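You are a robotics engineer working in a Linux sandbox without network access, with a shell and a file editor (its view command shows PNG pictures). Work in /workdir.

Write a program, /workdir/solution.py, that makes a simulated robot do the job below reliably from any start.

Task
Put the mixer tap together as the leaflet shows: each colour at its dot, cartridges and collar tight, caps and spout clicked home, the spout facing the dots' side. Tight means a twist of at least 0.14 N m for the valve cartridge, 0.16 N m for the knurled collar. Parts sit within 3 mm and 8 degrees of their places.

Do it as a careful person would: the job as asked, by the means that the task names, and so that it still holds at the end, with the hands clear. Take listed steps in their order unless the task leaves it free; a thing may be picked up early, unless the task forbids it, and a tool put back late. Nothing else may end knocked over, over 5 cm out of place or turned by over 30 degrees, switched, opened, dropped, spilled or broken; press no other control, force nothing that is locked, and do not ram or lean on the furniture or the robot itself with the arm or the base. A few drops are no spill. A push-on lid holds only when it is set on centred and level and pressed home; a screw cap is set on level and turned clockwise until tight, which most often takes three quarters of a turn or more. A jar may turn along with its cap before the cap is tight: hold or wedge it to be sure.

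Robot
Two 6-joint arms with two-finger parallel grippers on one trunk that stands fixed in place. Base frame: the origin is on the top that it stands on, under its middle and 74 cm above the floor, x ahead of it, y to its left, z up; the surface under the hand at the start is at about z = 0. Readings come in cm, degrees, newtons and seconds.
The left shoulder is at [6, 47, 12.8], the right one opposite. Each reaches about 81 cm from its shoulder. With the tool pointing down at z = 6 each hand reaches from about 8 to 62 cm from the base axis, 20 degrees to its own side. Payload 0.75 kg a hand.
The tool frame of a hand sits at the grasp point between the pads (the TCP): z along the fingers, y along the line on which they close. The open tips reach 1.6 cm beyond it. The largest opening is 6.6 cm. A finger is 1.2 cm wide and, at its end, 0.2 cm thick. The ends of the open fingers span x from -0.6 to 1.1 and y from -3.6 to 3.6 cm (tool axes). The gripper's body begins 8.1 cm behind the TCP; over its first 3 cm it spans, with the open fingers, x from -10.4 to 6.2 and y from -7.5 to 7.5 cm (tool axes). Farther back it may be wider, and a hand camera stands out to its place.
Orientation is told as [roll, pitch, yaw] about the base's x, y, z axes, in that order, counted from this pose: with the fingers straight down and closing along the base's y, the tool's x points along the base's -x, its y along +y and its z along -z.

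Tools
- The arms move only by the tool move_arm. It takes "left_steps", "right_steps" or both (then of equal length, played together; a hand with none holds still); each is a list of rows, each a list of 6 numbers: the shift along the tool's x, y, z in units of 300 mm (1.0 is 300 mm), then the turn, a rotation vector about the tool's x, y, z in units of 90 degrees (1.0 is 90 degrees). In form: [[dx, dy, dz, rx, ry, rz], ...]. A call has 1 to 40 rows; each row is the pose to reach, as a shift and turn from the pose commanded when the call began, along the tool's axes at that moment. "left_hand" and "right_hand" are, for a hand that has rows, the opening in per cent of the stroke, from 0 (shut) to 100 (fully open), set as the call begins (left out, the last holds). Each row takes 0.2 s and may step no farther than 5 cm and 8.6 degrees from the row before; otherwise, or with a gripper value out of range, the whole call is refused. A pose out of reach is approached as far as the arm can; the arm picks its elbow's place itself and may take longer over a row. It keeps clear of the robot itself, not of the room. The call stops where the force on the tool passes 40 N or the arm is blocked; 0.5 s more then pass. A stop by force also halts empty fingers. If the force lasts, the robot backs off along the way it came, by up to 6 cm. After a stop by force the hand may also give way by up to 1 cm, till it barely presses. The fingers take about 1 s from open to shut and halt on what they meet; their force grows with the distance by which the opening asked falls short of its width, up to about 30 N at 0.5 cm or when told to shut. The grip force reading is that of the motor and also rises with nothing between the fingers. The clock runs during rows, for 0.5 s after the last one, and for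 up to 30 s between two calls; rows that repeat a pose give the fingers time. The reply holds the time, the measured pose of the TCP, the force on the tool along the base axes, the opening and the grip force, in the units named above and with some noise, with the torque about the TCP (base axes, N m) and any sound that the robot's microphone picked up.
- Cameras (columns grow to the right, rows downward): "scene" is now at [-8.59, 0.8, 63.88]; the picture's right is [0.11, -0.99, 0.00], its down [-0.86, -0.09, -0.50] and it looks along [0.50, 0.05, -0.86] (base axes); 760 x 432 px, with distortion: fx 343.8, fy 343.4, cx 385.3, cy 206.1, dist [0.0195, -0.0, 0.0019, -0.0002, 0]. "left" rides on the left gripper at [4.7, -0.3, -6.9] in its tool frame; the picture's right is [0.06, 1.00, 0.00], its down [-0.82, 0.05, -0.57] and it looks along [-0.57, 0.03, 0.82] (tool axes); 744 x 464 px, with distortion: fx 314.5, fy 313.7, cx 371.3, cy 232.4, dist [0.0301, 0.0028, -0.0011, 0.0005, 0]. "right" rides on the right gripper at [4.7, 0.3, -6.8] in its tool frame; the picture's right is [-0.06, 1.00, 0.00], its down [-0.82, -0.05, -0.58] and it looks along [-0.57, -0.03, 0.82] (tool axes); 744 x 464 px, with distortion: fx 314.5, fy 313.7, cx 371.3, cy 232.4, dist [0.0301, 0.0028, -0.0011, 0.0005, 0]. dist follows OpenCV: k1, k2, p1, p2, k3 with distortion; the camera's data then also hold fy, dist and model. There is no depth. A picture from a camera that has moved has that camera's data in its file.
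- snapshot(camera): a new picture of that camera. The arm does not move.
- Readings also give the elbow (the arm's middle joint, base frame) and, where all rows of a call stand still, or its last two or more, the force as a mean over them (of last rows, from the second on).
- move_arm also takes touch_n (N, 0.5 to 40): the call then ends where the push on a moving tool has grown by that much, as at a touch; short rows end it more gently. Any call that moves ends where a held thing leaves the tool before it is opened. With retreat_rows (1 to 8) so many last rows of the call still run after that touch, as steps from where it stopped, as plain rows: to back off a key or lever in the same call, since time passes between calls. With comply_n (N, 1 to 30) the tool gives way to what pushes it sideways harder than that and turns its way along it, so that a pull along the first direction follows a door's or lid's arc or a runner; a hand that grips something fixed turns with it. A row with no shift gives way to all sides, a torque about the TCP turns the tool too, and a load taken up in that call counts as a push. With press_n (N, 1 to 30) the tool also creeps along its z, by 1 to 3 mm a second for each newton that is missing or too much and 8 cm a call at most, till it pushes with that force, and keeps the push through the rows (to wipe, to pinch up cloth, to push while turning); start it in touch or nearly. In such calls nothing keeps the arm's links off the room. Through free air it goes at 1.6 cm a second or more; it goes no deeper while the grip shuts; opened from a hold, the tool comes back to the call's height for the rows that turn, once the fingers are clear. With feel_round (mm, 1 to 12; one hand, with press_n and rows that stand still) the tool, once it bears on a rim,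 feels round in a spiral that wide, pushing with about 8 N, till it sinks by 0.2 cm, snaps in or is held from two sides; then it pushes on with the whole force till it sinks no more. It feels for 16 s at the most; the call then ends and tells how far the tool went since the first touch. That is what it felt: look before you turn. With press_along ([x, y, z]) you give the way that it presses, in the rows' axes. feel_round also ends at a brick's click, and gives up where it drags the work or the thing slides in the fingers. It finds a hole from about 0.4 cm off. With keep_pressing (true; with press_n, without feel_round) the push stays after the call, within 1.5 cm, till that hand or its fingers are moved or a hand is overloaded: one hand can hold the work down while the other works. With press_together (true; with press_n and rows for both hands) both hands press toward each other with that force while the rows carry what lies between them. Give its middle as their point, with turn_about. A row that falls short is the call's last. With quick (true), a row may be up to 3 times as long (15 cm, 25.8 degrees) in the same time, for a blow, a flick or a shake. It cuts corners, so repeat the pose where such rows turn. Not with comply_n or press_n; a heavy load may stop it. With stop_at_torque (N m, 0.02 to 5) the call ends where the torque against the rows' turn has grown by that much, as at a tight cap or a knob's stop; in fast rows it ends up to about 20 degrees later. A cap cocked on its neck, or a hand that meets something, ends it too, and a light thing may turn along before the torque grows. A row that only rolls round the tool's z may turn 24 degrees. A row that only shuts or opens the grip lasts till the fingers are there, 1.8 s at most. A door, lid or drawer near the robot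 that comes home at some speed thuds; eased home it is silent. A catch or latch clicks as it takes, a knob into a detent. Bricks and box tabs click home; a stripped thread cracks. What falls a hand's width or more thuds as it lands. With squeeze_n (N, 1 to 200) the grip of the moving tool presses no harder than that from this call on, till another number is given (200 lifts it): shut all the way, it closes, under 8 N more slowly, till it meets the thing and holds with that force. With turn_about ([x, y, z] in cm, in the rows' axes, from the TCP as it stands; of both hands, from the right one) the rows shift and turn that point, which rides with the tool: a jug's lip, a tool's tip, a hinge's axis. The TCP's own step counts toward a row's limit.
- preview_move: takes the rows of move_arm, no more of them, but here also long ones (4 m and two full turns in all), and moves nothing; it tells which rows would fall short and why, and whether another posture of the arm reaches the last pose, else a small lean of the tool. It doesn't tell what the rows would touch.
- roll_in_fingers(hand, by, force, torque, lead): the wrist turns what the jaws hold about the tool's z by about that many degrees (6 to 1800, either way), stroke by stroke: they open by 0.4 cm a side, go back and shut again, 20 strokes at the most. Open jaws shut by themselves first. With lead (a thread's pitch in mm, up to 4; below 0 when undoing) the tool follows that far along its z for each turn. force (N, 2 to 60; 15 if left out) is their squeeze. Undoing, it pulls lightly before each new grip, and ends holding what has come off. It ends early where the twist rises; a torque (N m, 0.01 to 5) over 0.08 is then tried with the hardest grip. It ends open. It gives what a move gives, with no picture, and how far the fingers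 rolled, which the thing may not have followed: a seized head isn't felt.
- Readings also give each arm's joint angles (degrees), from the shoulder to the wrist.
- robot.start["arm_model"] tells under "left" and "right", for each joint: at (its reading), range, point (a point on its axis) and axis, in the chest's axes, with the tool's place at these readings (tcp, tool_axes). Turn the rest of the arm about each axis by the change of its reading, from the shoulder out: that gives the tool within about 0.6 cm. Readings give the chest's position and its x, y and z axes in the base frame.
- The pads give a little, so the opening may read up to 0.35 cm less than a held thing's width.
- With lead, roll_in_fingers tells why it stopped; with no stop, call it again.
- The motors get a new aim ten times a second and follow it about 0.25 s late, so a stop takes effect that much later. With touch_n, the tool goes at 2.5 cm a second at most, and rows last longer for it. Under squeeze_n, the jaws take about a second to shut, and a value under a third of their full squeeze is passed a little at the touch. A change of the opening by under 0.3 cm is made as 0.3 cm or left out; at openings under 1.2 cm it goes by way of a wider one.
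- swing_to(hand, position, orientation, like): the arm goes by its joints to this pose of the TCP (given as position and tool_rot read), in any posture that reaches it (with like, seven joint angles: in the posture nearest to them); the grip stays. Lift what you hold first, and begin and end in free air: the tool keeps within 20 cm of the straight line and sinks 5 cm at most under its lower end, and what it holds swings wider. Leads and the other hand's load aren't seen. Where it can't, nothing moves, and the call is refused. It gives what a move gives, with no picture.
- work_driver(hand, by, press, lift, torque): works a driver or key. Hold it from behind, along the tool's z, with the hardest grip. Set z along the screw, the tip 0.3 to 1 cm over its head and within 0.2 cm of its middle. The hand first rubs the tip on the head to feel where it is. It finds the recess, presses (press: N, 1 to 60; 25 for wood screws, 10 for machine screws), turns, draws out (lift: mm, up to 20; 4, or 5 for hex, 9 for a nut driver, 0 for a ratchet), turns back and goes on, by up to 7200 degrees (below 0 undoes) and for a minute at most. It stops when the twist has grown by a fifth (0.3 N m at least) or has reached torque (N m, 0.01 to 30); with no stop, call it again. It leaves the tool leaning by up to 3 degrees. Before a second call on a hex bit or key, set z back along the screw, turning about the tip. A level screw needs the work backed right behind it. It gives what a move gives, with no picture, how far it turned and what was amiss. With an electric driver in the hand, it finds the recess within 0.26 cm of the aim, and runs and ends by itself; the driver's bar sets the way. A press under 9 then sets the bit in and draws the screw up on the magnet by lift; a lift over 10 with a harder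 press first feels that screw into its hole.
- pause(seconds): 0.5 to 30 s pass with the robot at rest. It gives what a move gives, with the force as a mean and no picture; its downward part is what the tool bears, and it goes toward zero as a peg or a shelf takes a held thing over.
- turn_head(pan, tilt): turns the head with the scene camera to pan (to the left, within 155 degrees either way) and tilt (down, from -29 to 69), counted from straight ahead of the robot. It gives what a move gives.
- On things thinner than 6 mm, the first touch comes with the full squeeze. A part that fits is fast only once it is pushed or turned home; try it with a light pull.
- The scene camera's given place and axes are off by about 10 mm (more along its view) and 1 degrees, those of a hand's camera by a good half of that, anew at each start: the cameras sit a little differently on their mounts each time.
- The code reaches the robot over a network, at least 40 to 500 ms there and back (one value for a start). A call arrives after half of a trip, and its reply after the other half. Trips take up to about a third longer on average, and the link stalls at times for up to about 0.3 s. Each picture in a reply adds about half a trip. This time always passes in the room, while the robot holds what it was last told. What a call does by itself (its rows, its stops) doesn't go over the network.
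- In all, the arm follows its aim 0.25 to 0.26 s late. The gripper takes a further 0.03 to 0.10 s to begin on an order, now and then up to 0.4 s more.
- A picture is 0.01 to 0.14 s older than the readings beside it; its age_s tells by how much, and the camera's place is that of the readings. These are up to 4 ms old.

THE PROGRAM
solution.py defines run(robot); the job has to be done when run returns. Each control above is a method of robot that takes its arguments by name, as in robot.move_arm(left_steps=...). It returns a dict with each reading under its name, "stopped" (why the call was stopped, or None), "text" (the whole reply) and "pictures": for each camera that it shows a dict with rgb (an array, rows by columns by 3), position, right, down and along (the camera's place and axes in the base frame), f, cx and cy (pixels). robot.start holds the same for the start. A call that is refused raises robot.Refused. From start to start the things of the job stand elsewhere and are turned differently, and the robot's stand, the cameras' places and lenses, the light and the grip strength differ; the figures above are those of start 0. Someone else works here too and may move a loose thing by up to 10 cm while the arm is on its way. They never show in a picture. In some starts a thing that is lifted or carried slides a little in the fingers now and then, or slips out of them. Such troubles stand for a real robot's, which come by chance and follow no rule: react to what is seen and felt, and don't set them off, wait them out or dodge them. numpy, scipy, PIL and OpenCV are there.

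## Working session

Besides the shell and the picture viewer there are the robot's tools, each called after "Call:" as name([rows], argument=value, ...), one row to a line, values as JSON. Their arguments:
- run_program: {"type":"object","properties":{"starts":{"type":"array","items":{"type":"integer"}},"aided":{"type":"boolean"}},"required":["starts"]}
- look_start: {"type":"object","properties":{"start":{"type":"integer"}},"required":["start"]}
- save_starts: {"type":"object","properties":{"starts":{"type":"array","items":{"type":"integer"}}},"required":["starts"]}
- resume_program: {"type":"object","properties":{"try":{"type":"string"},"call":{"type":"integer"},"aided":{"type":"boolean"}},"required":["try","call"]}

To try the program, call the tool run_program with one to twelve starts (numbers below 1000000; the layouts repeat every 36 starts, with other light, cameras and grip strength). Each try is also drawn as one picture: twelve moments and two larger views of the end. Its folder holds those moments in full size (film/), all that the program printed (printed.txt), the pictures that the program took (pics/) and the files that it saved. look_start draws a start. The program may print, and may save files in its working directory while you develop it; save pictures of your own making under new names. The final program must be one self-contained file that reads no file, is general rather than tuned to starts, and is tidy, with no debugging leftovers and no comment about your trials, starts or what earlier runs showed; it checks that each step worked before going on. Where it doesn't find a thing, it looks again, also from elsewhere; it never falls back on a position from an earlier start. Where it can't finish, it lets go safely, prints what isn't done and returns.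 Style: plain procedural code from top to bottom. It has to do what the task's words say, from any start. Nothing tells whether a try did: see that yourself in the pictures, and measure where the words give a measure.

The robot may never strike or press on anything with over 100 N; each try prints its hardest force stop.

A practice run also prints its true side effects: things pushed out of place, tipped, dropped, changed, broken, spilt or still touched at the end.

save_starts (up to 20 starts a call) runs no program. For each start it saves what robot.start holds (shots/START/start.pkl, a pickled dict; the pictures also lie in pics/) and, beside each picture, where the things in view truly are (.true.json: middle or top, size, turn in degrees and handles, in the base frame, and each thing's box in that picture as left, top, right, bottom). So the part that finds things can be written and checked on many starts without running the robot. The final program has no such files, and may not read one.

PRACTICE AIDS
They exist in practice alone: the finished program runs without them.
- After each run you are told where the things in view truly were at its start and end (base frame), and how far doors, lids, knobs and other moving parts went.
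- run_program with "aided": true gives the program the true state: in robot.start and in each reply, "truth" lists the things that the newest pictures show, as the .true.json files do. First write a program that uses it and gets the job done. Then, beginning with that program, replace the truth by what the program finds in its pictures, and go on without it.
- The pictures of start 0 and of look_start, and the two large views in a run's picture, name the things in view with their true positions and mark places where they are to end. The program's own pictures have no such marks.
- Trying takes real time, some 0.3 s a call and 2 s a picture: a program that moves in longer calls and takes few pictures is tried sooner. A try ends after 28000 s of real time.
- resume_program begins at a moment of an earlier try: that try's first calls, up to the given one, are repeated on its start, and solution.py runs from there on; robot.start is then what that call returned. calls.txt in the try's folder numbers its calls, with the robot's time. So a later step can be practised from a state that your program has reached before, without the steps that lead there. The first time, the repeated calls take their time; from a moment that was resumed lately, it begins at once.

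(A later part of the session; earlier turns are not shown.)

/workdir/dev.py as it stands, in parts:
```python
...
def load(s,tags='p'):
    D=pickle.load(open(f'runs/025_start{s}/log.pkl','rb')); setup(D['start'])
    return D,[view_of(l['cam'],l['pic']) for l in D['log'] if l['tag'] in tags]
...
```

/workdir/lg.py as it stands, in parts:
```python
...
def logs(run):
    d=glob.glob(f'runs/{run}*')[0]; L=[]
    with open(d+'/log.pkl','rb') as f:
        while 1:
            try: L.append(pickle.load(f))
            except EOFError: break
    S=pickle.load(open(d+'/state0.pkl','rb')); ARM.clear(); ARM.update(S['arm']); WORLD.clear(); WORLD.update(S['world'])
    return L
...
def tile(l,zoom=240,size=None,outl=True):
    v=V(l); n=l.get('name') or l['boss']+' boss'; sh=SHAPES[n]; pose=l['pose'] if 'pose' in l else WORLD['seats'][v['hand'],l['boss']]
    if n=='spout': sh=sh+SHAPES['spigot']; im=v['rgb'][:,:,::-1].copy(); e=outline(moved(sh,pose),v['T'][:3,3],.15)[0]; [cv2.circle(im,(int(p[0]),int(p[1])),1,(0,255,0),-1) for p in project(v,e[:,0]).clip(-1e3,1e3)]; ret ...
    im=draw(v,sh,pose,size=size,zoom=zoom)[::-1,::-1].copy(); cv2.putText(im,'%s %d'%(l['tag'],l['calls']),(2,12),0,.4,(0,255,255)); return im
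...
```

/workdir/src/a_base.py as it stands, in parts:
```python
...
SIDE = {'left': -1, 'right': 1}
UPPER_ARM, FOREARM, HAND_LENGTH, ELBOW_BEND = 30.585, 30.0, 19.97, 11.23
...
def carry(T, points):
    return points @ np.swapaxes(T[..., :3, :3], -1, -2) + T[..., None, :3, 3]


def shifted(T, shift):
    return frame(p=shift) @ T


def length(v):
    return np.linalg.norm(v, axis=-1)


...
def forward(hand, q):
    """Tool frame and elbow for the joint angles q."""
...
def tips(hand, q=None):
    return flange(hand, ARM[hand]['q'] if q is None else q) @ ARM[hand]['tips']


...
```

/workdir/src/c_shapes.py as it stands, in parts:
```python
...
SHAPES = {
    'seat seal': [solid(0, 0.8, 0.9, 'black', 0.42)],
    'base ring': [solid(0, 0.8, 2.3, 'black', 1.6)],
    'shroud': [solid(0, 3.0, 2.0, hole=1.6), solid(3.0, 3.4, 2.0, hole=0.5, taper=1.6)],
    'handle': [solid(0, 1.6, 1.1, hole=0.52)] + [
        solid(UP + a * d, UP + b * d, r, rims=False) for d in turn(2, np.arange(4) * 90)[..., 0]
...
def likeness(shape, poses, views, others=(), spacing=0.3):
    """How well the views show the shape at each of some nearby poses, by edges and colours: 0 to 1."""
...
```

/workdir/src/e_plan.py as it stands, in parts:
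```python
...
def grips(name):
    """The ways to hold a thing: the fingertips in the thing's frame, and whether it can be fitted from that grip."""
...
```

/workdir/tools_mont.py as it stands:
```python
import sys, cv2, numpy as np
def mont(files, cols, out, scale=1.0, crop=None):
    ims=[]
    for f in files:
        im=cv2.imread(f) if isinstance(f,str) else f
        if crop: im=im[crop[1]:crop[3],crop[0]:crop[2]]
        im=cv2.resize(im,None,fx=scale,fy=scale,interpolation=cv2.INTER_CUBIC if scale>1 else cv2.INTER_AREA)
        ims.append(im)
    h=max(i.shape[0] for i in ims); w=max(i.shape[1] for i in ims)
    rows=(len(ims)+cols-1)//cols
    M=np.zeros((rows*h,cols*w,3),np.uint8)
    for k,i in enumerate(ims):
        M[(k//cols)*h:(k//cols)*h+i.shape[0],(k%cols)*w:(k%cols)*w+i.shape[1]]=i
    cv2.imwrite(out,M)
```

```bash
cd /workdir; st(){ awk "/== step $2 /,/== step $(($2+1)) /" runs/037_start$1/notes.txt | grep -v "route\|==" | cut -c1-${3:-170}; }; echo "--0 spout"; st 0 16 | head -24; echo "--15 spout"; st 15 16 | head -16; echo "--15 cap"; st 15 10 | tail -n +6
```

```text
--0 spout
spout middle right [ 45.1  -19.15] cost 2.6 head -76 pitch -32 
  locate [-0.11 -0.02  0.28] 0.58
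  locate [ 0.02  0.01 -0.02] 0.53
  at [ 0.09 -0.01  0.01]
  shut 1.73
  in hand [-0.05  0.    0.23] 0.13 w 1.73
  in hand [-0.22  0.15  0.1 ] 0.16 w 1.73
  collar [-0.09 -0.02] 0.26
  down 7.25 [0. 0.] [ 0.02 -0.14 -0.16] [-0.03 -0.23 -0.41] [-2.2 -2.1 -3.7]
  down [-0.07 -0.12 -0.28] [-3.4 -4.  -3. ]
  placed unseen
swivel right 60 of 60 cost 0.9 head 30 pitch -35
  locate [-0.19  0.35 -0.26] 0.03
  locate [ 0.14 -0.26 -0.3 ] 0.01
  placed unseen
swivel right 60 of 60 cost 0.9 head 30 pitch -35
  locate [ 0.15 -0.29 -0.18] 0.00
  locate [-0.28  0.53 -0.34] 0.02
  placed unseen
swivel right 60 of 60 cost 0.9 head 30 pitch -35
  locate [ 0.15 -0.29 -0.41] 0.01
  locate [ 0.04 -0.08 -0.22] 0.01
  placed unseen
swivel right 60 of 60 cost 0.9 head 30 pitch -35
--15 spout
spout middle right [ 44.9  -18.97] cost 2.6 head -90 pitch -32 
  locate [0.   0.   0.14] 0.65
  locate [0. 0. 0.] 0.64
  at [ 0.1   0.01 -0.05]
  shut 1.71
  in hand [ 0.04 -0.01 -0.03] 0.12 w 1.71
  in hand [-0.02 -0.24  0.21] 0.22 w 1.71
  collar [0.09 0.05] 0.32
  down 7.25 [0. 0.] [ 0.17 -0.1  -0.27] [ 0.12 -0.19 -0.26] [-3.7 -4.8 -3.8]
  down [ 0.02  0.17 -0.39] [6.7 8.5 1.1]
  placed unseen
swivel right 50 of 50 cost 0.9 head 55 pitch -35
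  locate [ 0.37 -0.29 -0.3 ] 0.06
  locate [ 0.33 -0.25  0.  ] 0.06
  placed unseen
swivel right 50 of 50 cost 0.9 head 55 pitch -35
--15 cap
  in hand [-0.01 -0.01  0.  ] 0.58 w 1.67
  in hand [-0.01  0.01  0.  ] 0.52 w 1.67
red cap red left [22.8  6.4] cost 0.1 head -30 pitch 0 
  locate [ 0.   -0.14  0.  ] 0.46
  locate [ 0.02 -0.02  0.  ] 0.52
  at [-0.01  0.06 -0.02]
  shut 1.67
  in hand [-0.05  0.01 -0.  ] 0.50 w 1.67
  in hand [-0.01  0.01 -0.  ] 0.54 w 1.67
  down 10.45 [0. 0.] [ 0.14 -0.13  0.01] [0.08 0.05 0.03] [-2.9  2.8 -2.9]
  press 0.3 [ 0.04 -0.07 -0.  ] [ 2.4 -2.5  1.8] [0.23 0.09 0.03] 
  press 0.6 [ 0.08 -0.09 -0.12] [ 1.2 -2.9  8. ] [0.25 0.12 0.01] 
  press 0.9 [ 0.09 -0.09 -0.14] [ 1.2 -0.9 11.1] [0.25 0.21 0.01] 
  press 1.2 [ 0.09 -0.1  -0.14] [-2.6  1.8 12.1] [0.27 0.24 0.02] 
  press 1.5 [ 0.1  -0.12 -0.21] [-2.6  2.9 15.3] [0.24 0.23 0.  ] 
  press 1.8 [ 0.16 -0.17 -0.35] [-2.4  3.7 16.1] [0.23 0.23 0.01] 
  press 2.1 [ 0.22 -0.21 -0.46] [-2.3  2.7 15.6] [0.24 0.27 0.01] 
  press 2.4 [ 0.26 -0.28 -0.61] [-1.1  1.2 17.9] [0.24 0.23 0.01] 
  press 2.7 [ 0.26 -0.28 -0.61] [-2.   2.6 19.9] [0.32 0.31 0.03] 
  press 3.0 [ 0.27 -0.29 -0.62] [-3.6  3.9 24.1] [0.35 0.35 0.05] 
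  press 3.3 [ 0.28 -0.29 -0.62] [-3.9  5.2 28.4] [0.44 0.34 0.01] 
  placed [34.5, 10.5, 11.0] tilt 0 yaw 0.0
```

```bash
cd /workdir; cat > t8.py <<'E'
from lg import *
ims=[]
for r in sys.argv[1].split(','):
    L=logs(r); S=[l for l in L if eval(sys.argv[2],dict(n=l.get('name',''),t=l['tag'],c=l['calls']))][:int(sys.argv[3])]
    ims+=[tile(l,zoom=int(sys.argv[5]) if len(sys.argv)>5 else 240,size=int(sys.argv[4])) for l in S]; ims+=[ims[0]*0]*(int(sys.argv[3])-len(S))
mont(ims,min(int(sys.argv[3])*max(1,6//int(sys.argv[3])),8),'tmp/m.png',1)
E
python3 t8.py 037_start0,037_start15,037_start3 "n=='spout' and t!='search'" 6 100
```

```text
(no output)
```

View /workdir/tmp/m.png

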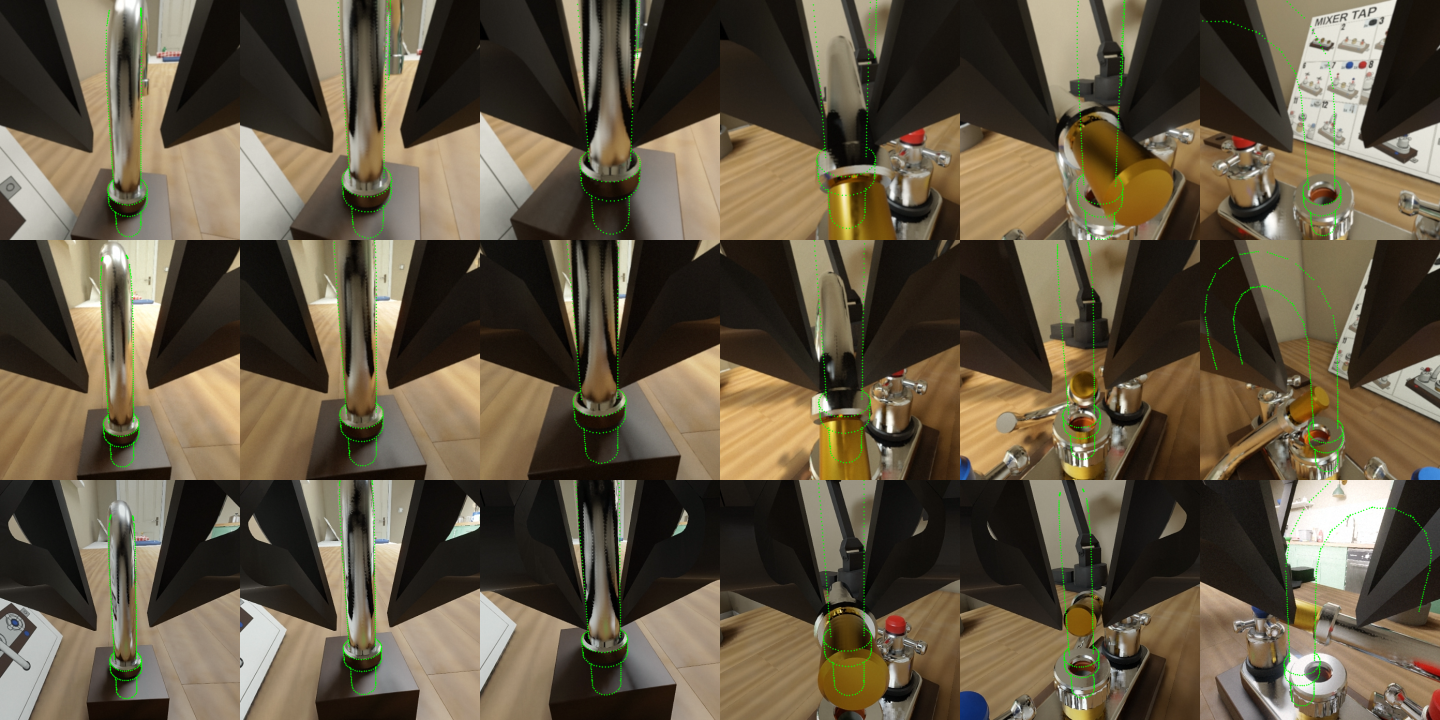

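```bash
cd /workdir; python3 t8.py 037_start0,037_start15,037_start3 "n=='spout seal' and t!='search'" 5 75 200; cat > t9.py <<'E'
from dev import *
M=[]
for d in glob.glob('runs/%s*'%sys.argv[1]): M+=pickle.load(open(d+'/moves.pkl','rb'))
h=np.array([m[0] for m in M]); q0,at,way,q=[np.array([m[k] for m in M]) for k in (1,2,3,4)]; n=np.array([m[5] for m in M]); load=np.array([str(m[6]) for m in M])
r=at-q; d=at-q0; small=(np.abs(d).max(1)<12)&(load!='spout')&(q[:,2]>40)&(np.abs(r).max(1)<1.3)
print(len(M),small.sum())
for j in range(6):
    o='j%d'%j
    for s in (-1,1):
        for lo,hi in ((.09,.25),(.25,.7),(.7,2),(2,20)):
            u=small&(way[:,j]==s)&(np.abs(d[:,j])>=lo)&(np.abs(d[:,j])<hi); o+=' %5.2f/%.2f'%(np.median(r[u,j]),r[u,j].std()) if u.sum()>8 else '      -    '
        o+=' |'
    u=small&(way[:,j]==0); print(o,'still %.2f/%.2f'%(r[u,j].mean(),r[u,j].std()))
u=(load=='spout'); print('spout',u.sum(),np.median(r[u],0))
E
python3 t9.py 037; grep -h -B1 "snap" runs/037_start*/notes.txt | grep press | cut -c1-90; grep -h -A1 "snap" runs/037_start*/notes.txt | grep press | cut -c1-90
```

```text
2339 1711
j0 -0.05/0.11 -0.09/0.15 -0.01/0.09  0.10/0.14 |  0.08/0.13  0.07/0.12  0.03/0.13      -     | still -0.00/0.06
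j1 -0.06/0.17 -0.10/0.27  0.06/0.23  0.04/0.20 |  0.06/0.15  0.06/0.21 -0.02/0.19 -0.07/0.20 | still 0.02/0.05
j2 -0.05/0.19 -0.12/0.20 -0.10/0.34 -0.05/0.29 | -0.03/0.24 -0.00/0.27 -0.08/0.28 -0.09/0.32 | still 0.00/0.11
j3 -0.01/0.10 -0.03/0.14 -0.00/0.23 -0.00/0.24 |  0.08/0.10  0.11/0.15  0.19/0.25  0.30/0.23 | still 0.02/0.07
j4 -0.03/0.15  0.01/0.26  0.05/0.22  0.05/0.20 |  0.09/0.18  0.20/0.19  0.01/0.20  0.13/0.20 | still 0.03/0.17
j5 -0.06/0.15 -0.05/0.19 -0.05/0.24 -0.05/0.16 |  0.01/0.16  0.04/0.18 -0.03/0.22  0.14/0.32 | still -0.00/0.13
spout 0 [nan nan nan nan nan nan]
  press 2.4 [ 0.11  0.16 -0.19] [-1.7 -2.9 17.6] [-0.29  0.13  0.04] 
  press 2.7 [ 0.15  0.13 -0.37] [-1.3 -2.3 19.4] [-0.4   0.11 -0.02] heard: snap
  press 3.0 [ 0.16 -0.19 -0.37] [-4.9  5.2 28.7] [ 0.42  0.16 -0.02] 
  press 2.1 [ 0.04 -0.06 -0.43] [-4.4  5.5 17.2] [0.2  0.3  0.02] 
  press 2.4 [ 0.07 -0.09 -0.57] [-4.7  5.9 17.7] [0.25 0.29 0.  ] heard: snap
  press 2.7 [ 0.12  0.17 -0.52] [-1.2 -2.  17.8] [-0.34  0.14 -0.01] 
  press 3.0 [ 0.17  0.17 -0.77] [-3.3 -4.9 19. ] [-0.4   0.05  0.04] heard: snap
  press 2.7 [ 0.15  0.13 -0.37] [-1.3 -2.3 19.4] [-0.4   0.11 -0.02] heard: snap
  press 2.4 [ 0.07 -0.09 -0.57] [-4.7  5.9 17.7] [0.25 0.29 0.  ] heard: snap
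  press 3.0 [ 0.17  0.17 -0.77] [-3.3 -4.9 19. ] [-0.4   0.05  0.04] heard: snap
numpy/_core/fromnumeric.py:3860: RuntimeWarning: Mean of empty slice.
  return _methods._mean(a, axis=axis, dtype=dtype,
numpy/_core/_methods.py:136: RuntimeWarning: invalid value encountered in divide
  ret = um.true_divide(
```

View /workdir/tmp/m.png

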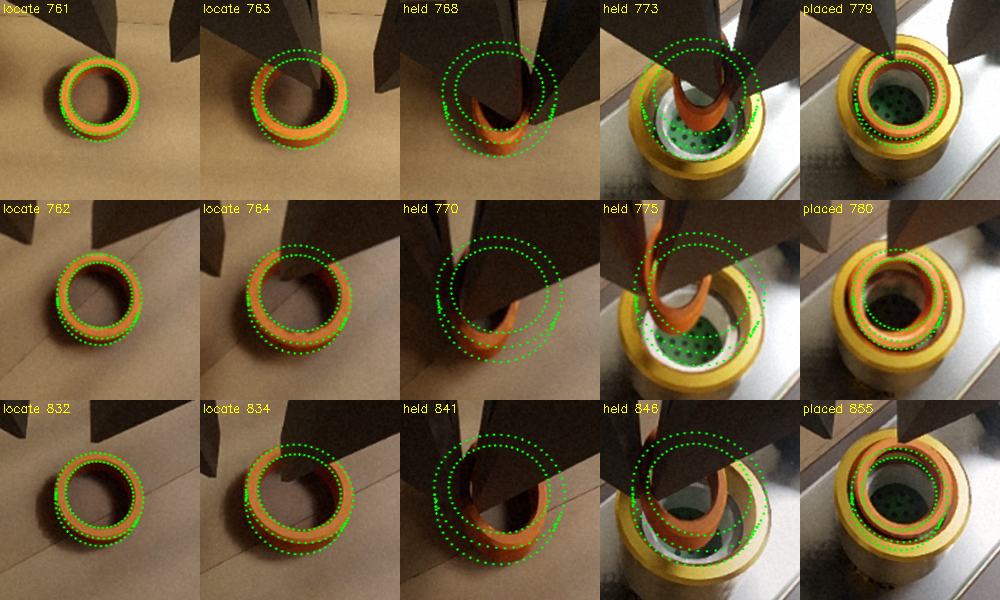

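```bash
cd /workdir; cat > t10.py <<'E'
from lg import *
H={'seat seal':.8,'base ring':.8,'shroud':3.4,'handle':1.6,'strainer':.8,'bush':1.4,'spout seal':.8,'collar':1.8,'red cap':1.2,'blue cap':1.2,'red cartridge':5.8,'blue cartridge':5.8}
def tru(l):
    n=l['name']; c=carry(l['pose'],np.array([[0,0,H[n]/2]]))[0]
    T=[t for t in l['truth'] if t['name'].split()[-1]==n.split()[-1] and ('seat' in t['name'])==('seat' in n)]
    if not T: return None,None,c
    t=min(T,key=lambda t:length(np.array(t['centre'])-c)); return np.array(t['centre']),t,c
if __name__=='__main__':
  for d in sorted(glob.glob('runs/%s*'%sys.argv[1])):
    L=logs(d[5:]); Hd=[l for l in L if l['tag']=='held' and l['name']!='spout']; E=[]; o=''
    for a,b in zip(Hd,Hd[1:]):
        if a['name']==b['name'] and b['calls']-a['calls']<9 and a['tips'][2,3]<5:
            (ca,ta,ea),(cb,tb,eb)=tru(a),tru(b)
            if ca is None or cb is None: continue
            ia,ib=[carry(np.linalg.inv(l['tips']),c[None])[0] for l,c in ((a,ca),(b,cb))]
            e=carry(np.linalg.inv(b['tips']),eb[None])[0]-ib; tilt=np.degrees(np.arccos(b['pose'][2,2])); E.append(cb-eb)
            if length(ib-ia)>.25 or abs(tb['tilt']-tilt)>4 or length(e)>.3: o+=' %s@%d mv%s err%s tilt %d/%d;'%(a['name'][-9:],b['calls'],ib-ia,e,tb['tilt'],tilt)
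    print(d[9:],len(E),'bias',np.median(E,0),o)
E
python3 t10.py 037
```

```text
start0 23 bias [0.01 0.25 0.01]  seat seal@87 mv[-0.05  0.11  0.08] err[-0.3  -0.09  0.03] tilt 0/0; cartridge@131 mv[ 0.76 -0.03 -0.09] err[-0.46  0.05  0.56] tilt 1/0; cartridge@151 mv[-0.03 -0.02 -0.02] err[-0.32 -0.17  0.03] tilt 0/0; cartridge@265 mv[-0.11  0.32  0.03] err[-0.11 -0.01 -0.  ] tilt 90/89; cartridge@283 mv[ 0.22  0.05 -0.46] err[-0.5  -0.1   0.59] tilt 1/0; shroud@478 mv[ 0.49 -0.04  0.15] err[-0.29 -0.18 -0.04] tilt 0/0; handle@583 mv[-0.21 -0.27 -0.12] err[0.17 0.04 0.12] tilt 1/0; red cap@624 mv[ 0.01 -0.35  0.01] err[ 0.11  0.22 -0.04] tilt 0/0; blue cap@680 mv[-0.16  0.52 -0.03] err[ 0.19 -0.16  0.02] tilt 0/0; bush@751 mv[-0.1   0.17  0.03] err[-0.26 -0.17 -0.03] tilt 0/0; pout seal@773 mv[-0.1   0.    0.05] err[ 0.42 -0.59 -0.01] tilt 0/0;
start1 21 bias [0.18 0.13 0.01]  cartridge@258 mv[ 0.34  0.19 -0.09] err[-0.36 -0.13  0.6 ] tilt 1/0; base ring@400 mv[-0.03  0.04  0.25] err[ 0.09 -0.22 -0.25] tilt 4/0; handle@530 mv[ 0.05  0.12 -0.05] err[ 0.06 -0.37  0.03] tilt 0/0; blue cap@641 mv[ 0.03 -0.32  0.  ] err[0.17 0.02 0.11] tilt 0/0; pout seal@775 mv[-0.03  0.05 -0.02] err[ 0.49 -0.2   0.12] tilt 1/0;
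start15 21 bias [0.18 0.13 0.01]  cartridge@258 mv[ 0.34  0.19 -0.09] err[-0.36 -0.13  0.6 ] tilt 1/0; base ring@400 mv[-0.03  0.04  0.25] err[ 0.09 -0.22 -0.25] tilt 4/0; handle@530 mv[ 0.05  0.12 -0.05] err[ 0.06 -0.37  0.03] tilt 0/0; blue cap@641 mv[ 0.03 -0.32  0.  ] err[0.17 0.02 0.11] tilt 0/0; pout seal@775 mv[-0.03  0.05 -0.02] err[ 0.49 -0.2   0.12] tilt 1/0;
start2 2 bias [0.51 0.07 0.06]  seat seal@87 mv[0.02 0.12 0.03] err[ 0.31 -0.41  0.07] tilt 0/0; seat seal@112 mv[ 0.17 -0.21 -0.03] err[0.42 0.3  0.05] tilt 1/0;
start3 25 bias [-0.57 -0.29  0.02]  seat seal@87 mv[ 0.16 -0.17 -0.04] err[-0.04  0.54  0.03] tilt 0/0; seat seal@106 mv[-0.03 -0.02  0.12] err[-0.11  0.62 -0.01] tilt 1/0; seat seal@125 mv[ 0.08 -0.17 -0.04] err[-0.59 -0.26  0.07] tilt 1/0; cartridge@145 mv[-0.62 -0.31  0.32] err[-0.1   0.44  0.46] tilt 1/0; cartridge@161 mv[ 0.09 -0.12 -0.02] err[-0.12  0.57  0.04] tilt 0/0; cartridge@282 mv[-0.58 -0.74 -0.12] err[0.03 0.48 0.09] tilt 90/90; cartridge@301 mv[-0.   -0.3   0.08] err[-0.2   0.77  0.33] tilt 1/0; cartridge@320 mv[-0.03 -0.07 -0.01] err[-0.68 -0.22  0.01] tilt 0/0; base ring@434 mv[-0.11 -0.24  0.05] err[-0.07  0.64 -0.06] tilt 0/0; base ring@465 mv[-0.01 -0.17  0.02] err[-0.59 -0.25 -0.  ] tilt 0/0; shroud@493 mv[-0.12 -0.01 -0.05] err[-0.23  0.58  0.05] tilt 0/0; shroud@525 mv[-0.01  0.48  0.07] err[-0.47 -0.29 -0.35] tilt 0/0; shroud@543 mv[ 0.02 -0.1  -0.02] err[-0.69 -0.21  0.04] tilt 0/0; handle@571 mv[0.   0.01 0.01] err[-0.05  0.44  0.02] tilt 0/0; handle@595 mv[ 1.05  0.79 -0.04] err[-0.74 -0.35  0.05] tilt 0/0; red cap@618 mv[-0.05 -0.03 -0.07] err[-0.44 -0.51  0.08] tilt 0/0; red cap@640 mv[-0.02  0.06  0.05] err[-0.04  0.55 -0.08] tilt 0/0; blue cap@677 mv[-0.43 -0.7  -0.09] err[-0.27  0.57  0.08] tilt 0/0; blue cap@697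 mv[ 0.09 -0.04 -0.04] err[-0.64 -0.23  0.05] tilt 0/0; strainer@746 mv[ 0.17  1.05 -0.03] err[-0.39 -0.48  0.02] tilt 0/0; strainer@769 mv[ 0.04 -0.02  0.04] err[-0.07  0.64 -0.02] tilt 0/0; bush@795 mv[ 0.77 -0.25  0.11] err[-0.34 -0.51 -0.05] tilt 0/0; bush@817 mv[ 0.14 -0.05  0.04] err[-0.13  0.62 -0.03] tilt 0/0; pout seal@846 mv[-0.05 -0.12 -0.04] err[0.17 0.63 0.05] tilt 0/0; collar@872 mv[-0.   -0.13 -0.03] err[-0.15  0.65  0.02] tilt 0/0;
start6 21 bias [-0.42  0.53  0.02]  seat seal@90 mv[ 0.48 -0.43  0.02] err[-0.75 -0.05 -0.11] tilt 0/0; seat seal@110 mv[-0.76  0.08 -0.19] err[ 0.26 -0.45  0.19] tilt 1/0; seat seal@127 mv[ 0.08  0.31 -0.05] err[ 0.17 -0.66  0.12] tilt 2/0; cartridge@151 mv[0.83 0.62 0.45] err[-0.61  0.3  -0.39] tilt 1/0; cartridge@167 mv[ 0.03  0.23 -0.11] err[-0.76  0.08 -0.03] tilt 0/0; cartridge@306 mv[ 0.42 -1.25 -0.36] err[-0.43  0.27  0.96] tilt 1/0; cartridge@325 mv[ 0.08  0.11 -0.  ] err[ 0.12 -0.66 -0.01] tilt 0/0; base ring@452 mv[ 0.05 -0.41 -0.07] err[-0.75 -0.02 -0.09] tilt 0/0; base ring@481 mv[-0.84  0.51  0.  ] err[ 0.11 -0.7   0.01] tilt 0/0; shroud@515 mv[ 0.01 -0.7   0.02] err[-0.77 -0.01 -0.05] tilt 0/0; shroud@546 mv[ 0.16 -0.06 -0.01] err[ 0.13 -0.63  0.  ] tilt 0/0; handle@570 mv[-0.16  0.19 -0.07] err[-0.79 -0.    0.02] tilt 0/0; handle@590 mv[ 0.14  0.31 -0.04] err[-0.03 -0.64  0.07] tilt 1/0; red cap@618 mv[-0.15  0.05  0.03] err[ 0.21 -0.6  -0.04] tilt 0/0; red cap@638 mv[ 0.25  0.3  -0.04] err[-0.75  0.08  0.01] tilt 0/0; blue cap@676 mv[-0.28 -0.27 -0.01] err[-0.55  0.21 -0.05] tilt 0/0; blue cap@698 mv[ 0.27  0.12 -0.02] err[ 0.13 -0.65  0.01] tilt 0/0; strainer@731 mv[ 0.13  0.58 -0.09] err[-0.71 -0.01  0.08] tilt 0/0; bush@758 mv[ 0.13 -0.62  0.05] err[-0.62 -0.06 -0.06] tilt 0/0; pout seal@803 mv[0.44 0.76 0.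  ] err[-0.27 -0.12  0.03] tilt 1/0; collar@826 mv[-0.09 -0.29  0.01] err[-0.64 -0.04 -0.  ] tilt 0/0;
```

```bash
cd /workdir
sed -i "s|d=glob.glob(f'runs/{run}\*')\[0\]|d=sorted(glob.glob(f'runs/{run}*'))[0]|" lg.py
st(){ awk "/== step $2 /,/== step $(($2+1)) /" runs/037_start$1/notes.txt | grep -v "route\|==\|locate\|  at" | cut -c1-${3:-150}; }; echo "--1 ring"; st 1 4 110| sed -n '3,9p;19,24p'; echo "--1 shroud"; st 1 6 220 | head -16; echo "--6 ring"; st 6 4 260 | head -8
```

```text
--1 ring
  in hand [-0.24  0.01 -0.  ] 0.29 w 4.5
  in hand [ 0.02 -0.07  0.  ] 0.28 w 4.5
  down 10.45 [0. 0.] [ 0.   -0.03 -0.01] [-0.08  0.02  0.04] [ 0.  -0.6 -1. ]
  down 7.05 [0. 0.] [-0.05  0.   -0.06] [0.01 0.09 0.06] [ 0.1  0.2 -2.3]
  down 5.85 [0. 0.] [ 0.03 -0.04  0.04] [ 0.03 -0.1   0.69] [-2.   2.8  3.1]
  down 5.85 [0.16 0.  ] [0.01 0.04 0.04] [-0.11 -0.12  0.63] [ 0.1 -1.5  5.6]
  down 5.85 [0.08 0.14] [-0.05 -0.01  0.08] [-0.01 -0.26  0.61] [-0.8  1.1  2.2]
  down 5.85 [-0.3  -0.11] [-0.03  0.02  0.09] [0.21 0.03 0.32] [-1.3  4.  -2.9]
  down 5.85 [-0.16 -0.28] [0.04 0.08 0.06] [0.11 0.12 0.3 ] [-0.9  1.4  1.6]
  down 5.85 [ 0.06 -0.32] [-0.03  0.05  0.06] [ 0.03 -0.02  0.19] [ 1.2 -2.5  1.5]
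  down [ 0.14 -0.07  0.57] [ 2.7 -3.5  2.8]
  placed [29.4, 5.5, 4.8] tilt 0 yaw 120.0
--1 shroud
shroud red left [ 7.06 10.7 ] cost 5.2 head 15 pitch 30 ('relay', array([15.6, 30.4,  0. ]))
  shut 3.82
  in hand [0.17 0.02 0.1 ] 0.57 w 3.82
  in hand [-0.05 -0.07 -0.03] 0.52 w 3.82
shroud red left [15.6 30.4] cost 0.4 head -60 pitch 10 
  shut 3.82
  in hand [-0.12 -0.05 -0.02] 0.50 w 3.82
STOP left ["left joints allow a turn about the tool's z of: [170.0, -170.0]", 'stopped in row 7 (left hand): the held thing left the tool; the commanded pose is now the measured one']
  FAILED [15.31 30.41  5.22] 
shroud red left [15.33 30.28] cost 0.4 head 0 pitch 10 
  shut 0.1
  FAILED [15.1  30.16  5.19] 
shroud red left [15.23 30.07] cost 0.4 head -105 pitch 10 
  shut 0.0
  FAILED [15.29 30.74  5.13] 
shroud red left [15.33 30.66] cost 1.1 head 165 pitch -10 
--6 ring
base ring red left [22.64 41.01] cost 0.1 head -60 pitch 0 
STOP left ["left hand out of reach, approached as far as the arm can: row 2 (row 2: the arm would meet the robot's body; short by 0.6 cm and 0.0 degrees)", "left joints allow a turn about the tool's z of: [0.0, -100.0]"]
  FAILED [22.59 41.23  2.27] 
base ring red left [22.61 41.15] cost 0.4 head 0 pitch 10 
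  shut 4.51
  in hand [ 0. -0. -0.] 0.56 w 4.51
  in hand [0.01 0.01 0.  ] 0.57 w 4.51
  down 10.45 [0. 0.] [-0.02 -0.04 -0.06] [-0.02 -0.07  0.01] [-2.7  2.7 -1.9]
```

```bash
cd /workdir; cat > t11.py <<'E'
from t10 import *
L=logs('037_start1'); A=[l for l in L if l.get('name')=='base ring'][:5]; B=[l for l in L if l.get('name')=='shroud' and l['tag']!='search']
ims=[tile(l,zoom=220,size=120) for l in A]+[tile(l,zoom=220,size=120) for l in B[6:16]]
for l in A+B[6:16]:
    c,t,e=tru(l); print(l['tag'],l['calls'],c,t and t['tilt'],e)
mont(ims,5,'tmp/m.png',1)
E
python3 t11.py
```

```text
locate 452 [26.1 37.1  0.4] 0 [25.51 37.26  0.4 ]
locate 454 [26.1 37.1  0.4] 0 [25.51 37.28  0.4 ]
held 459 [26.1 37.1  0.4] 0 [25.64 37.14  0.41]
held 463 [29.1  5.5 12.8] 0 [28.53  5.6  12.92]
placed 544 [29.4  5.5  4.8] 0 [28.83  5.49  5.01]
held 609 [16.  30.3  1.7] 0 [15.3  30.44  1.74]
locate 616 [15.6 29.9  1.7] 0 [14.8  30.2   4.88]
locate 618 [15.6 29.9  1.7] 0 [15.23 30.08  4.88]
locate 627 [15.6 29.9  1.7] 0 [15.21 30.47  4.88]
locate 629 [15.6 29.9  1.7] 0 [15.32 30.67  4.88]
locate 638 [15.6 29.9  1.7] 0 [16.45 29.82  4.88]
locate 640 [15.6 29.9  1.7] 0 [16.45 29.68  4.88]
locate 655 [15.6 29.9  1.7] 0 [15.12 29.94  1.7 ]
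locate 657 [15.6 29.9  1.7] 0 [15.1  29.89  1.7 ]
held 661 [15.6 29.9  1.7] 0 [15.11 29.85  1.68]
```

View /workdir/tmp/m.png

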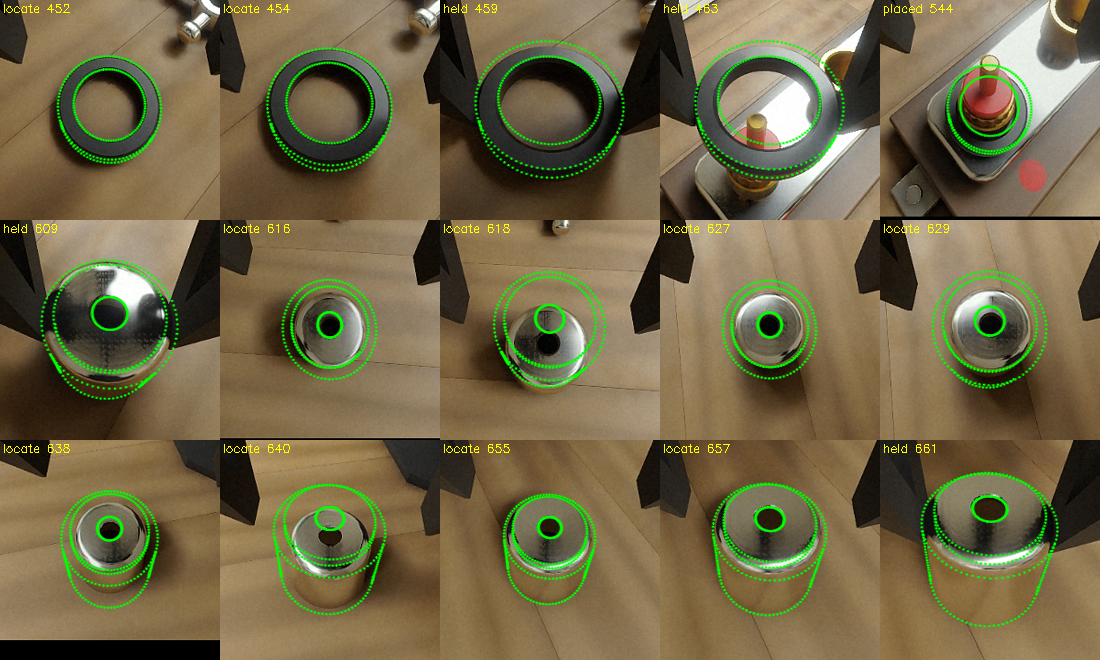

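```bash
cd /workdir; cat > t9.py <<'E'
from dev import *
M=[]
for d in sum([glob.glob('runs/%s*'%a) for a in sys.argv[1:]],[]): M+=pickle.load(open(d+'/moves.pkl','rb'))
s=np.array([SIDE[m[0]] for m in M]); q0,at,way,q=[np.array([m[k] for m in M]) for k in (1,2,3,4)]; load=np.array([str(m[6]) for m in M])
r=at-q; d=at-q0; small=(np.abs(d).max(1)<14)&(load!='spout')&(q[:,2]>42)&(np.abs(r).max(1)<1.2)
def rise(q,j,v):  # d(height of tool vector v)/d(joint j), per radian
    e=np.eye(6)[j]*.01; return (forward('right',q+e)[0][:,2,v]-forward('right',q)[0][:,2,v])/np.radians(.01)
up=np.sin(np.radians(q[:,1]+ELBOW_BEND)); fo=np.sin(np.radians(q[:,1]+q[:,2]))
for j,F in ((1,[up,fo,way[:,1],way[:,1]*up]),(2,[fo,way[:,2]]),(3,[way[:,3]]),(4,[way[:,4]*0+1,way[:,4]]),(0,[way[:,0]])):
    X=np.array([rise(q,j,0),rise(q,j,2)]*(j>0)+F).T; u=small&(way[:,j]!=0)&(np.abs(d[:,j])>.2)
    c=least_squares(lambda c:X[u]@c-r[u,j],np.zeros(X.shape[1]),loss='soft_l1',f_scale=.15).x
    print(j,u.sum(),c,'%.2f -> %.2f'%(r[u,j].std(),(r[u,j]-X[u]@c).std()))
E
python3 t9.py 037
```

```text
1 1084 [ 0.03  0.13  0.02 -0.02 -0.12  0.21] 0.21 -> 0.21
2 1344 [ 0.01 -0.   -0.08  0.  ] 0.29 -> 0.29
3 469 [0.02 0.51 0.05] 0.18 -> 0.14
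4 1329 [0.   0.15 0.08 0.05] 0.21 -> 0.21
0 239 [0.06] 0.15 -> 0.14
```

```bash
cd /workdir; cat > t12.py <<'E'
from t10 import *
G=np.arange(-8,9)*.1
def maps(shape,T,held,view):
    d=np.stack(np.meshgrid(G,[0],G,indexing='ij'),-1).reshape(-1,3)
    return likeness(shape,T@shifted(held,d),[view],(),.15).reshape(17,17)
if __name__=='__main__':
  for d in sorted(glob.glob('runs/%s*'%sys.argv[1]))[int(sys.argv[2])::2]:
    L=logs(d[5:]); o=''; n=0; E=[]
    for i,(p,a,b) in enumerate(zip(L,L[1:],L[2:])):
        if p['tag']=='locate' and a['tag']==b['tag']=='held' and a['name'] not in('spout','spout seal'):
            held=np.linalg.inv(a['tips'])@p['pose']; held[1,3]-=carry(held,np.array([[0,0,1.]]))[0,1]; sh=SHAPES[a['name']]
            A,B=[maps(sh,l['tips'],held,V(l)) for l in (a,b)]; n+=1
            am=lambda S:G[list(np.unravel_index(S.argmax(),S.shape))]
            dA=am(B)-am(A)
            A2,B2=[np.maximum(S/S.max()-.3,0).astype(np.float32) for S in (A,B)]; C=cv2.filter2D(B2,-1,A2,borderType=cv2.BORDER_CONSTANT); dB=am(C); E.append(am(A))
            if length(dA)>.21 or length(dB)>.15: o+=' %s@%d A%s B%s %.2f/%.2f;'%(a['name'][-7:],b['calls'],dA,dB,A.max(),B.max())
    print(d[9:],n,'first',np.mean(E,0),np.std(E,0),o)
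E
python3 t12.py 037 0 > tmp/a.txt & python3 t12.py 037 1; wait; cat tmp/a.txt
```

```text
start1 14 first [-0.16  0.3 ] [0.1 0.2]  at seal@90 A[ 0.4 -0.1] B[0. 0.] 0.43/0.21; at seal@114 A[-0.1  0.2] B[0. 0.] 0.66/0.52; rtridge@325 A[0.  0.4] B[0.2 0. ] 0.37/0.59; rtridge@346 A[-0.1  0.2] B[0. 0.] 0.52/0.49; se ring@463 A[0.1 0.4] B[0. 0.] 0.36/0.28; shroud@705 A[ 0.4 -0.5] B[ 0.1 -0.1] 0.49/0.45;
start2 2 first [-0.2  0.4] [0. 0.]  at seal@87 A[ 0.1 -0.2] B[0. 0.] 0.45/0.42;
start6 20 first [-0.1   0.19] [0.09 0.18]  at seal@90 A[ 0.1 -0.3] B[0. 0.] 0.64/0.20; at seal@110 A[-0.2  0.5] B[0. 0.] 0.45/0.76; rtridge@151 A[ 0.1 -0.2] B[0. 0.] 0.56/0.61; rtridge@306 A[-0.1  0.2] B[0. 0.] 0.65/0.52; se ring@481 A[ 0.2 -0.3] B[0. 0.] 0.36/0.58; handle@570 A[-0.1  0.2] B[0. 0.] 0.44/0.42; handle@590 A[-0.1 -0.2] B[0. 0.] 0.39/0.39; lue cap@698 A[-0.1  0.2] B[0. 0.] 0.55/0.53; collar@826 A[ 0.3 -0.4] B[0. 0.] 0.54/0.49;
start0 22 first [-0.13  0.21] [0.13 0.2 ]  at seal@87 A[-0.1  0.2] B[0. 0.] 0.51/0.48; rtridge@131 A[-0.1  0.3] B[0. 0.] 0.66/0.65; rtridge@283 A[-0.1  0.2] B[0. 0.] 0.62/0.66; se ring@421 A[ 0.2 -0.2] B[0. 0.] 0.41/0.46; handle@559 A[ 0.2 -0.4] B[0. 0.] 0.43/0.35; red cap@624 A[-0.2  0.3] B[0. 0.] 0.57/0.57; red cap@643 A[-0.1  0.1] B[-0.1  0.2] 0.54/0.49; trainer@710 A[ 0.2 -0.2] B[0. 0.] 0.62/0.71; collar@795 A[-0.1  0.2] B[0. 0.] 0.56/0.50;
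start15 20 first [-0.09  0.17] [0.1  0.21]  at seal@87 A[ 0.2 -0.5] B[0. 0.] 0.35/0.36; at seal@111 A[-0.1  0.2] B[0. 0.] 0.56/0.44; rtridge@258 A[-0.1  0.3] B[0. 0.] 0.62/0.56; se ring@400 A[-0.1  0.5] B[0.  0.3] 0.46/0.47; shroud@456 A[ 0.2 -0.2] B[ 0.1 -0.1] 0.51/0.46; shroud@483 A[ 0.1 -0.3] B[ 0.  -0.1] 0.53/0.44; handle@530 A[ 0.1 -0.2] B[0. 0.] 0.46/0.38; handle@557 A[-0.1  0.2] B[0. 0.] 0.43/0.39; red cap@600 A[-0.1  0.2] B[0. 0.] 0.50/0.56; trainer@699 A[-0.2  0.3] B[0. 0.] 0.41/0.61;
start3 24 first [-0.09  0.16] [0.11 0.18]  at seal@87 A[-0.1  0.2] B[0. 0.] 0.51/0.36; rtridge@301 A[-0.1  0.3] B[0. 0.] 0.59/0.63; handle@595 A[-0.1  0.2] B[0. 0.] 0.36/0.34; red cap@618 A[-0.1  0.2] B[0. 0.] 0.62/0.63; red cap@640 A[0. 0.] B[-0.2  0.3] 0.52/0.51; trainer@769 A[-0.1  0.2] B[0. 0.] 0.43/0.47;
```

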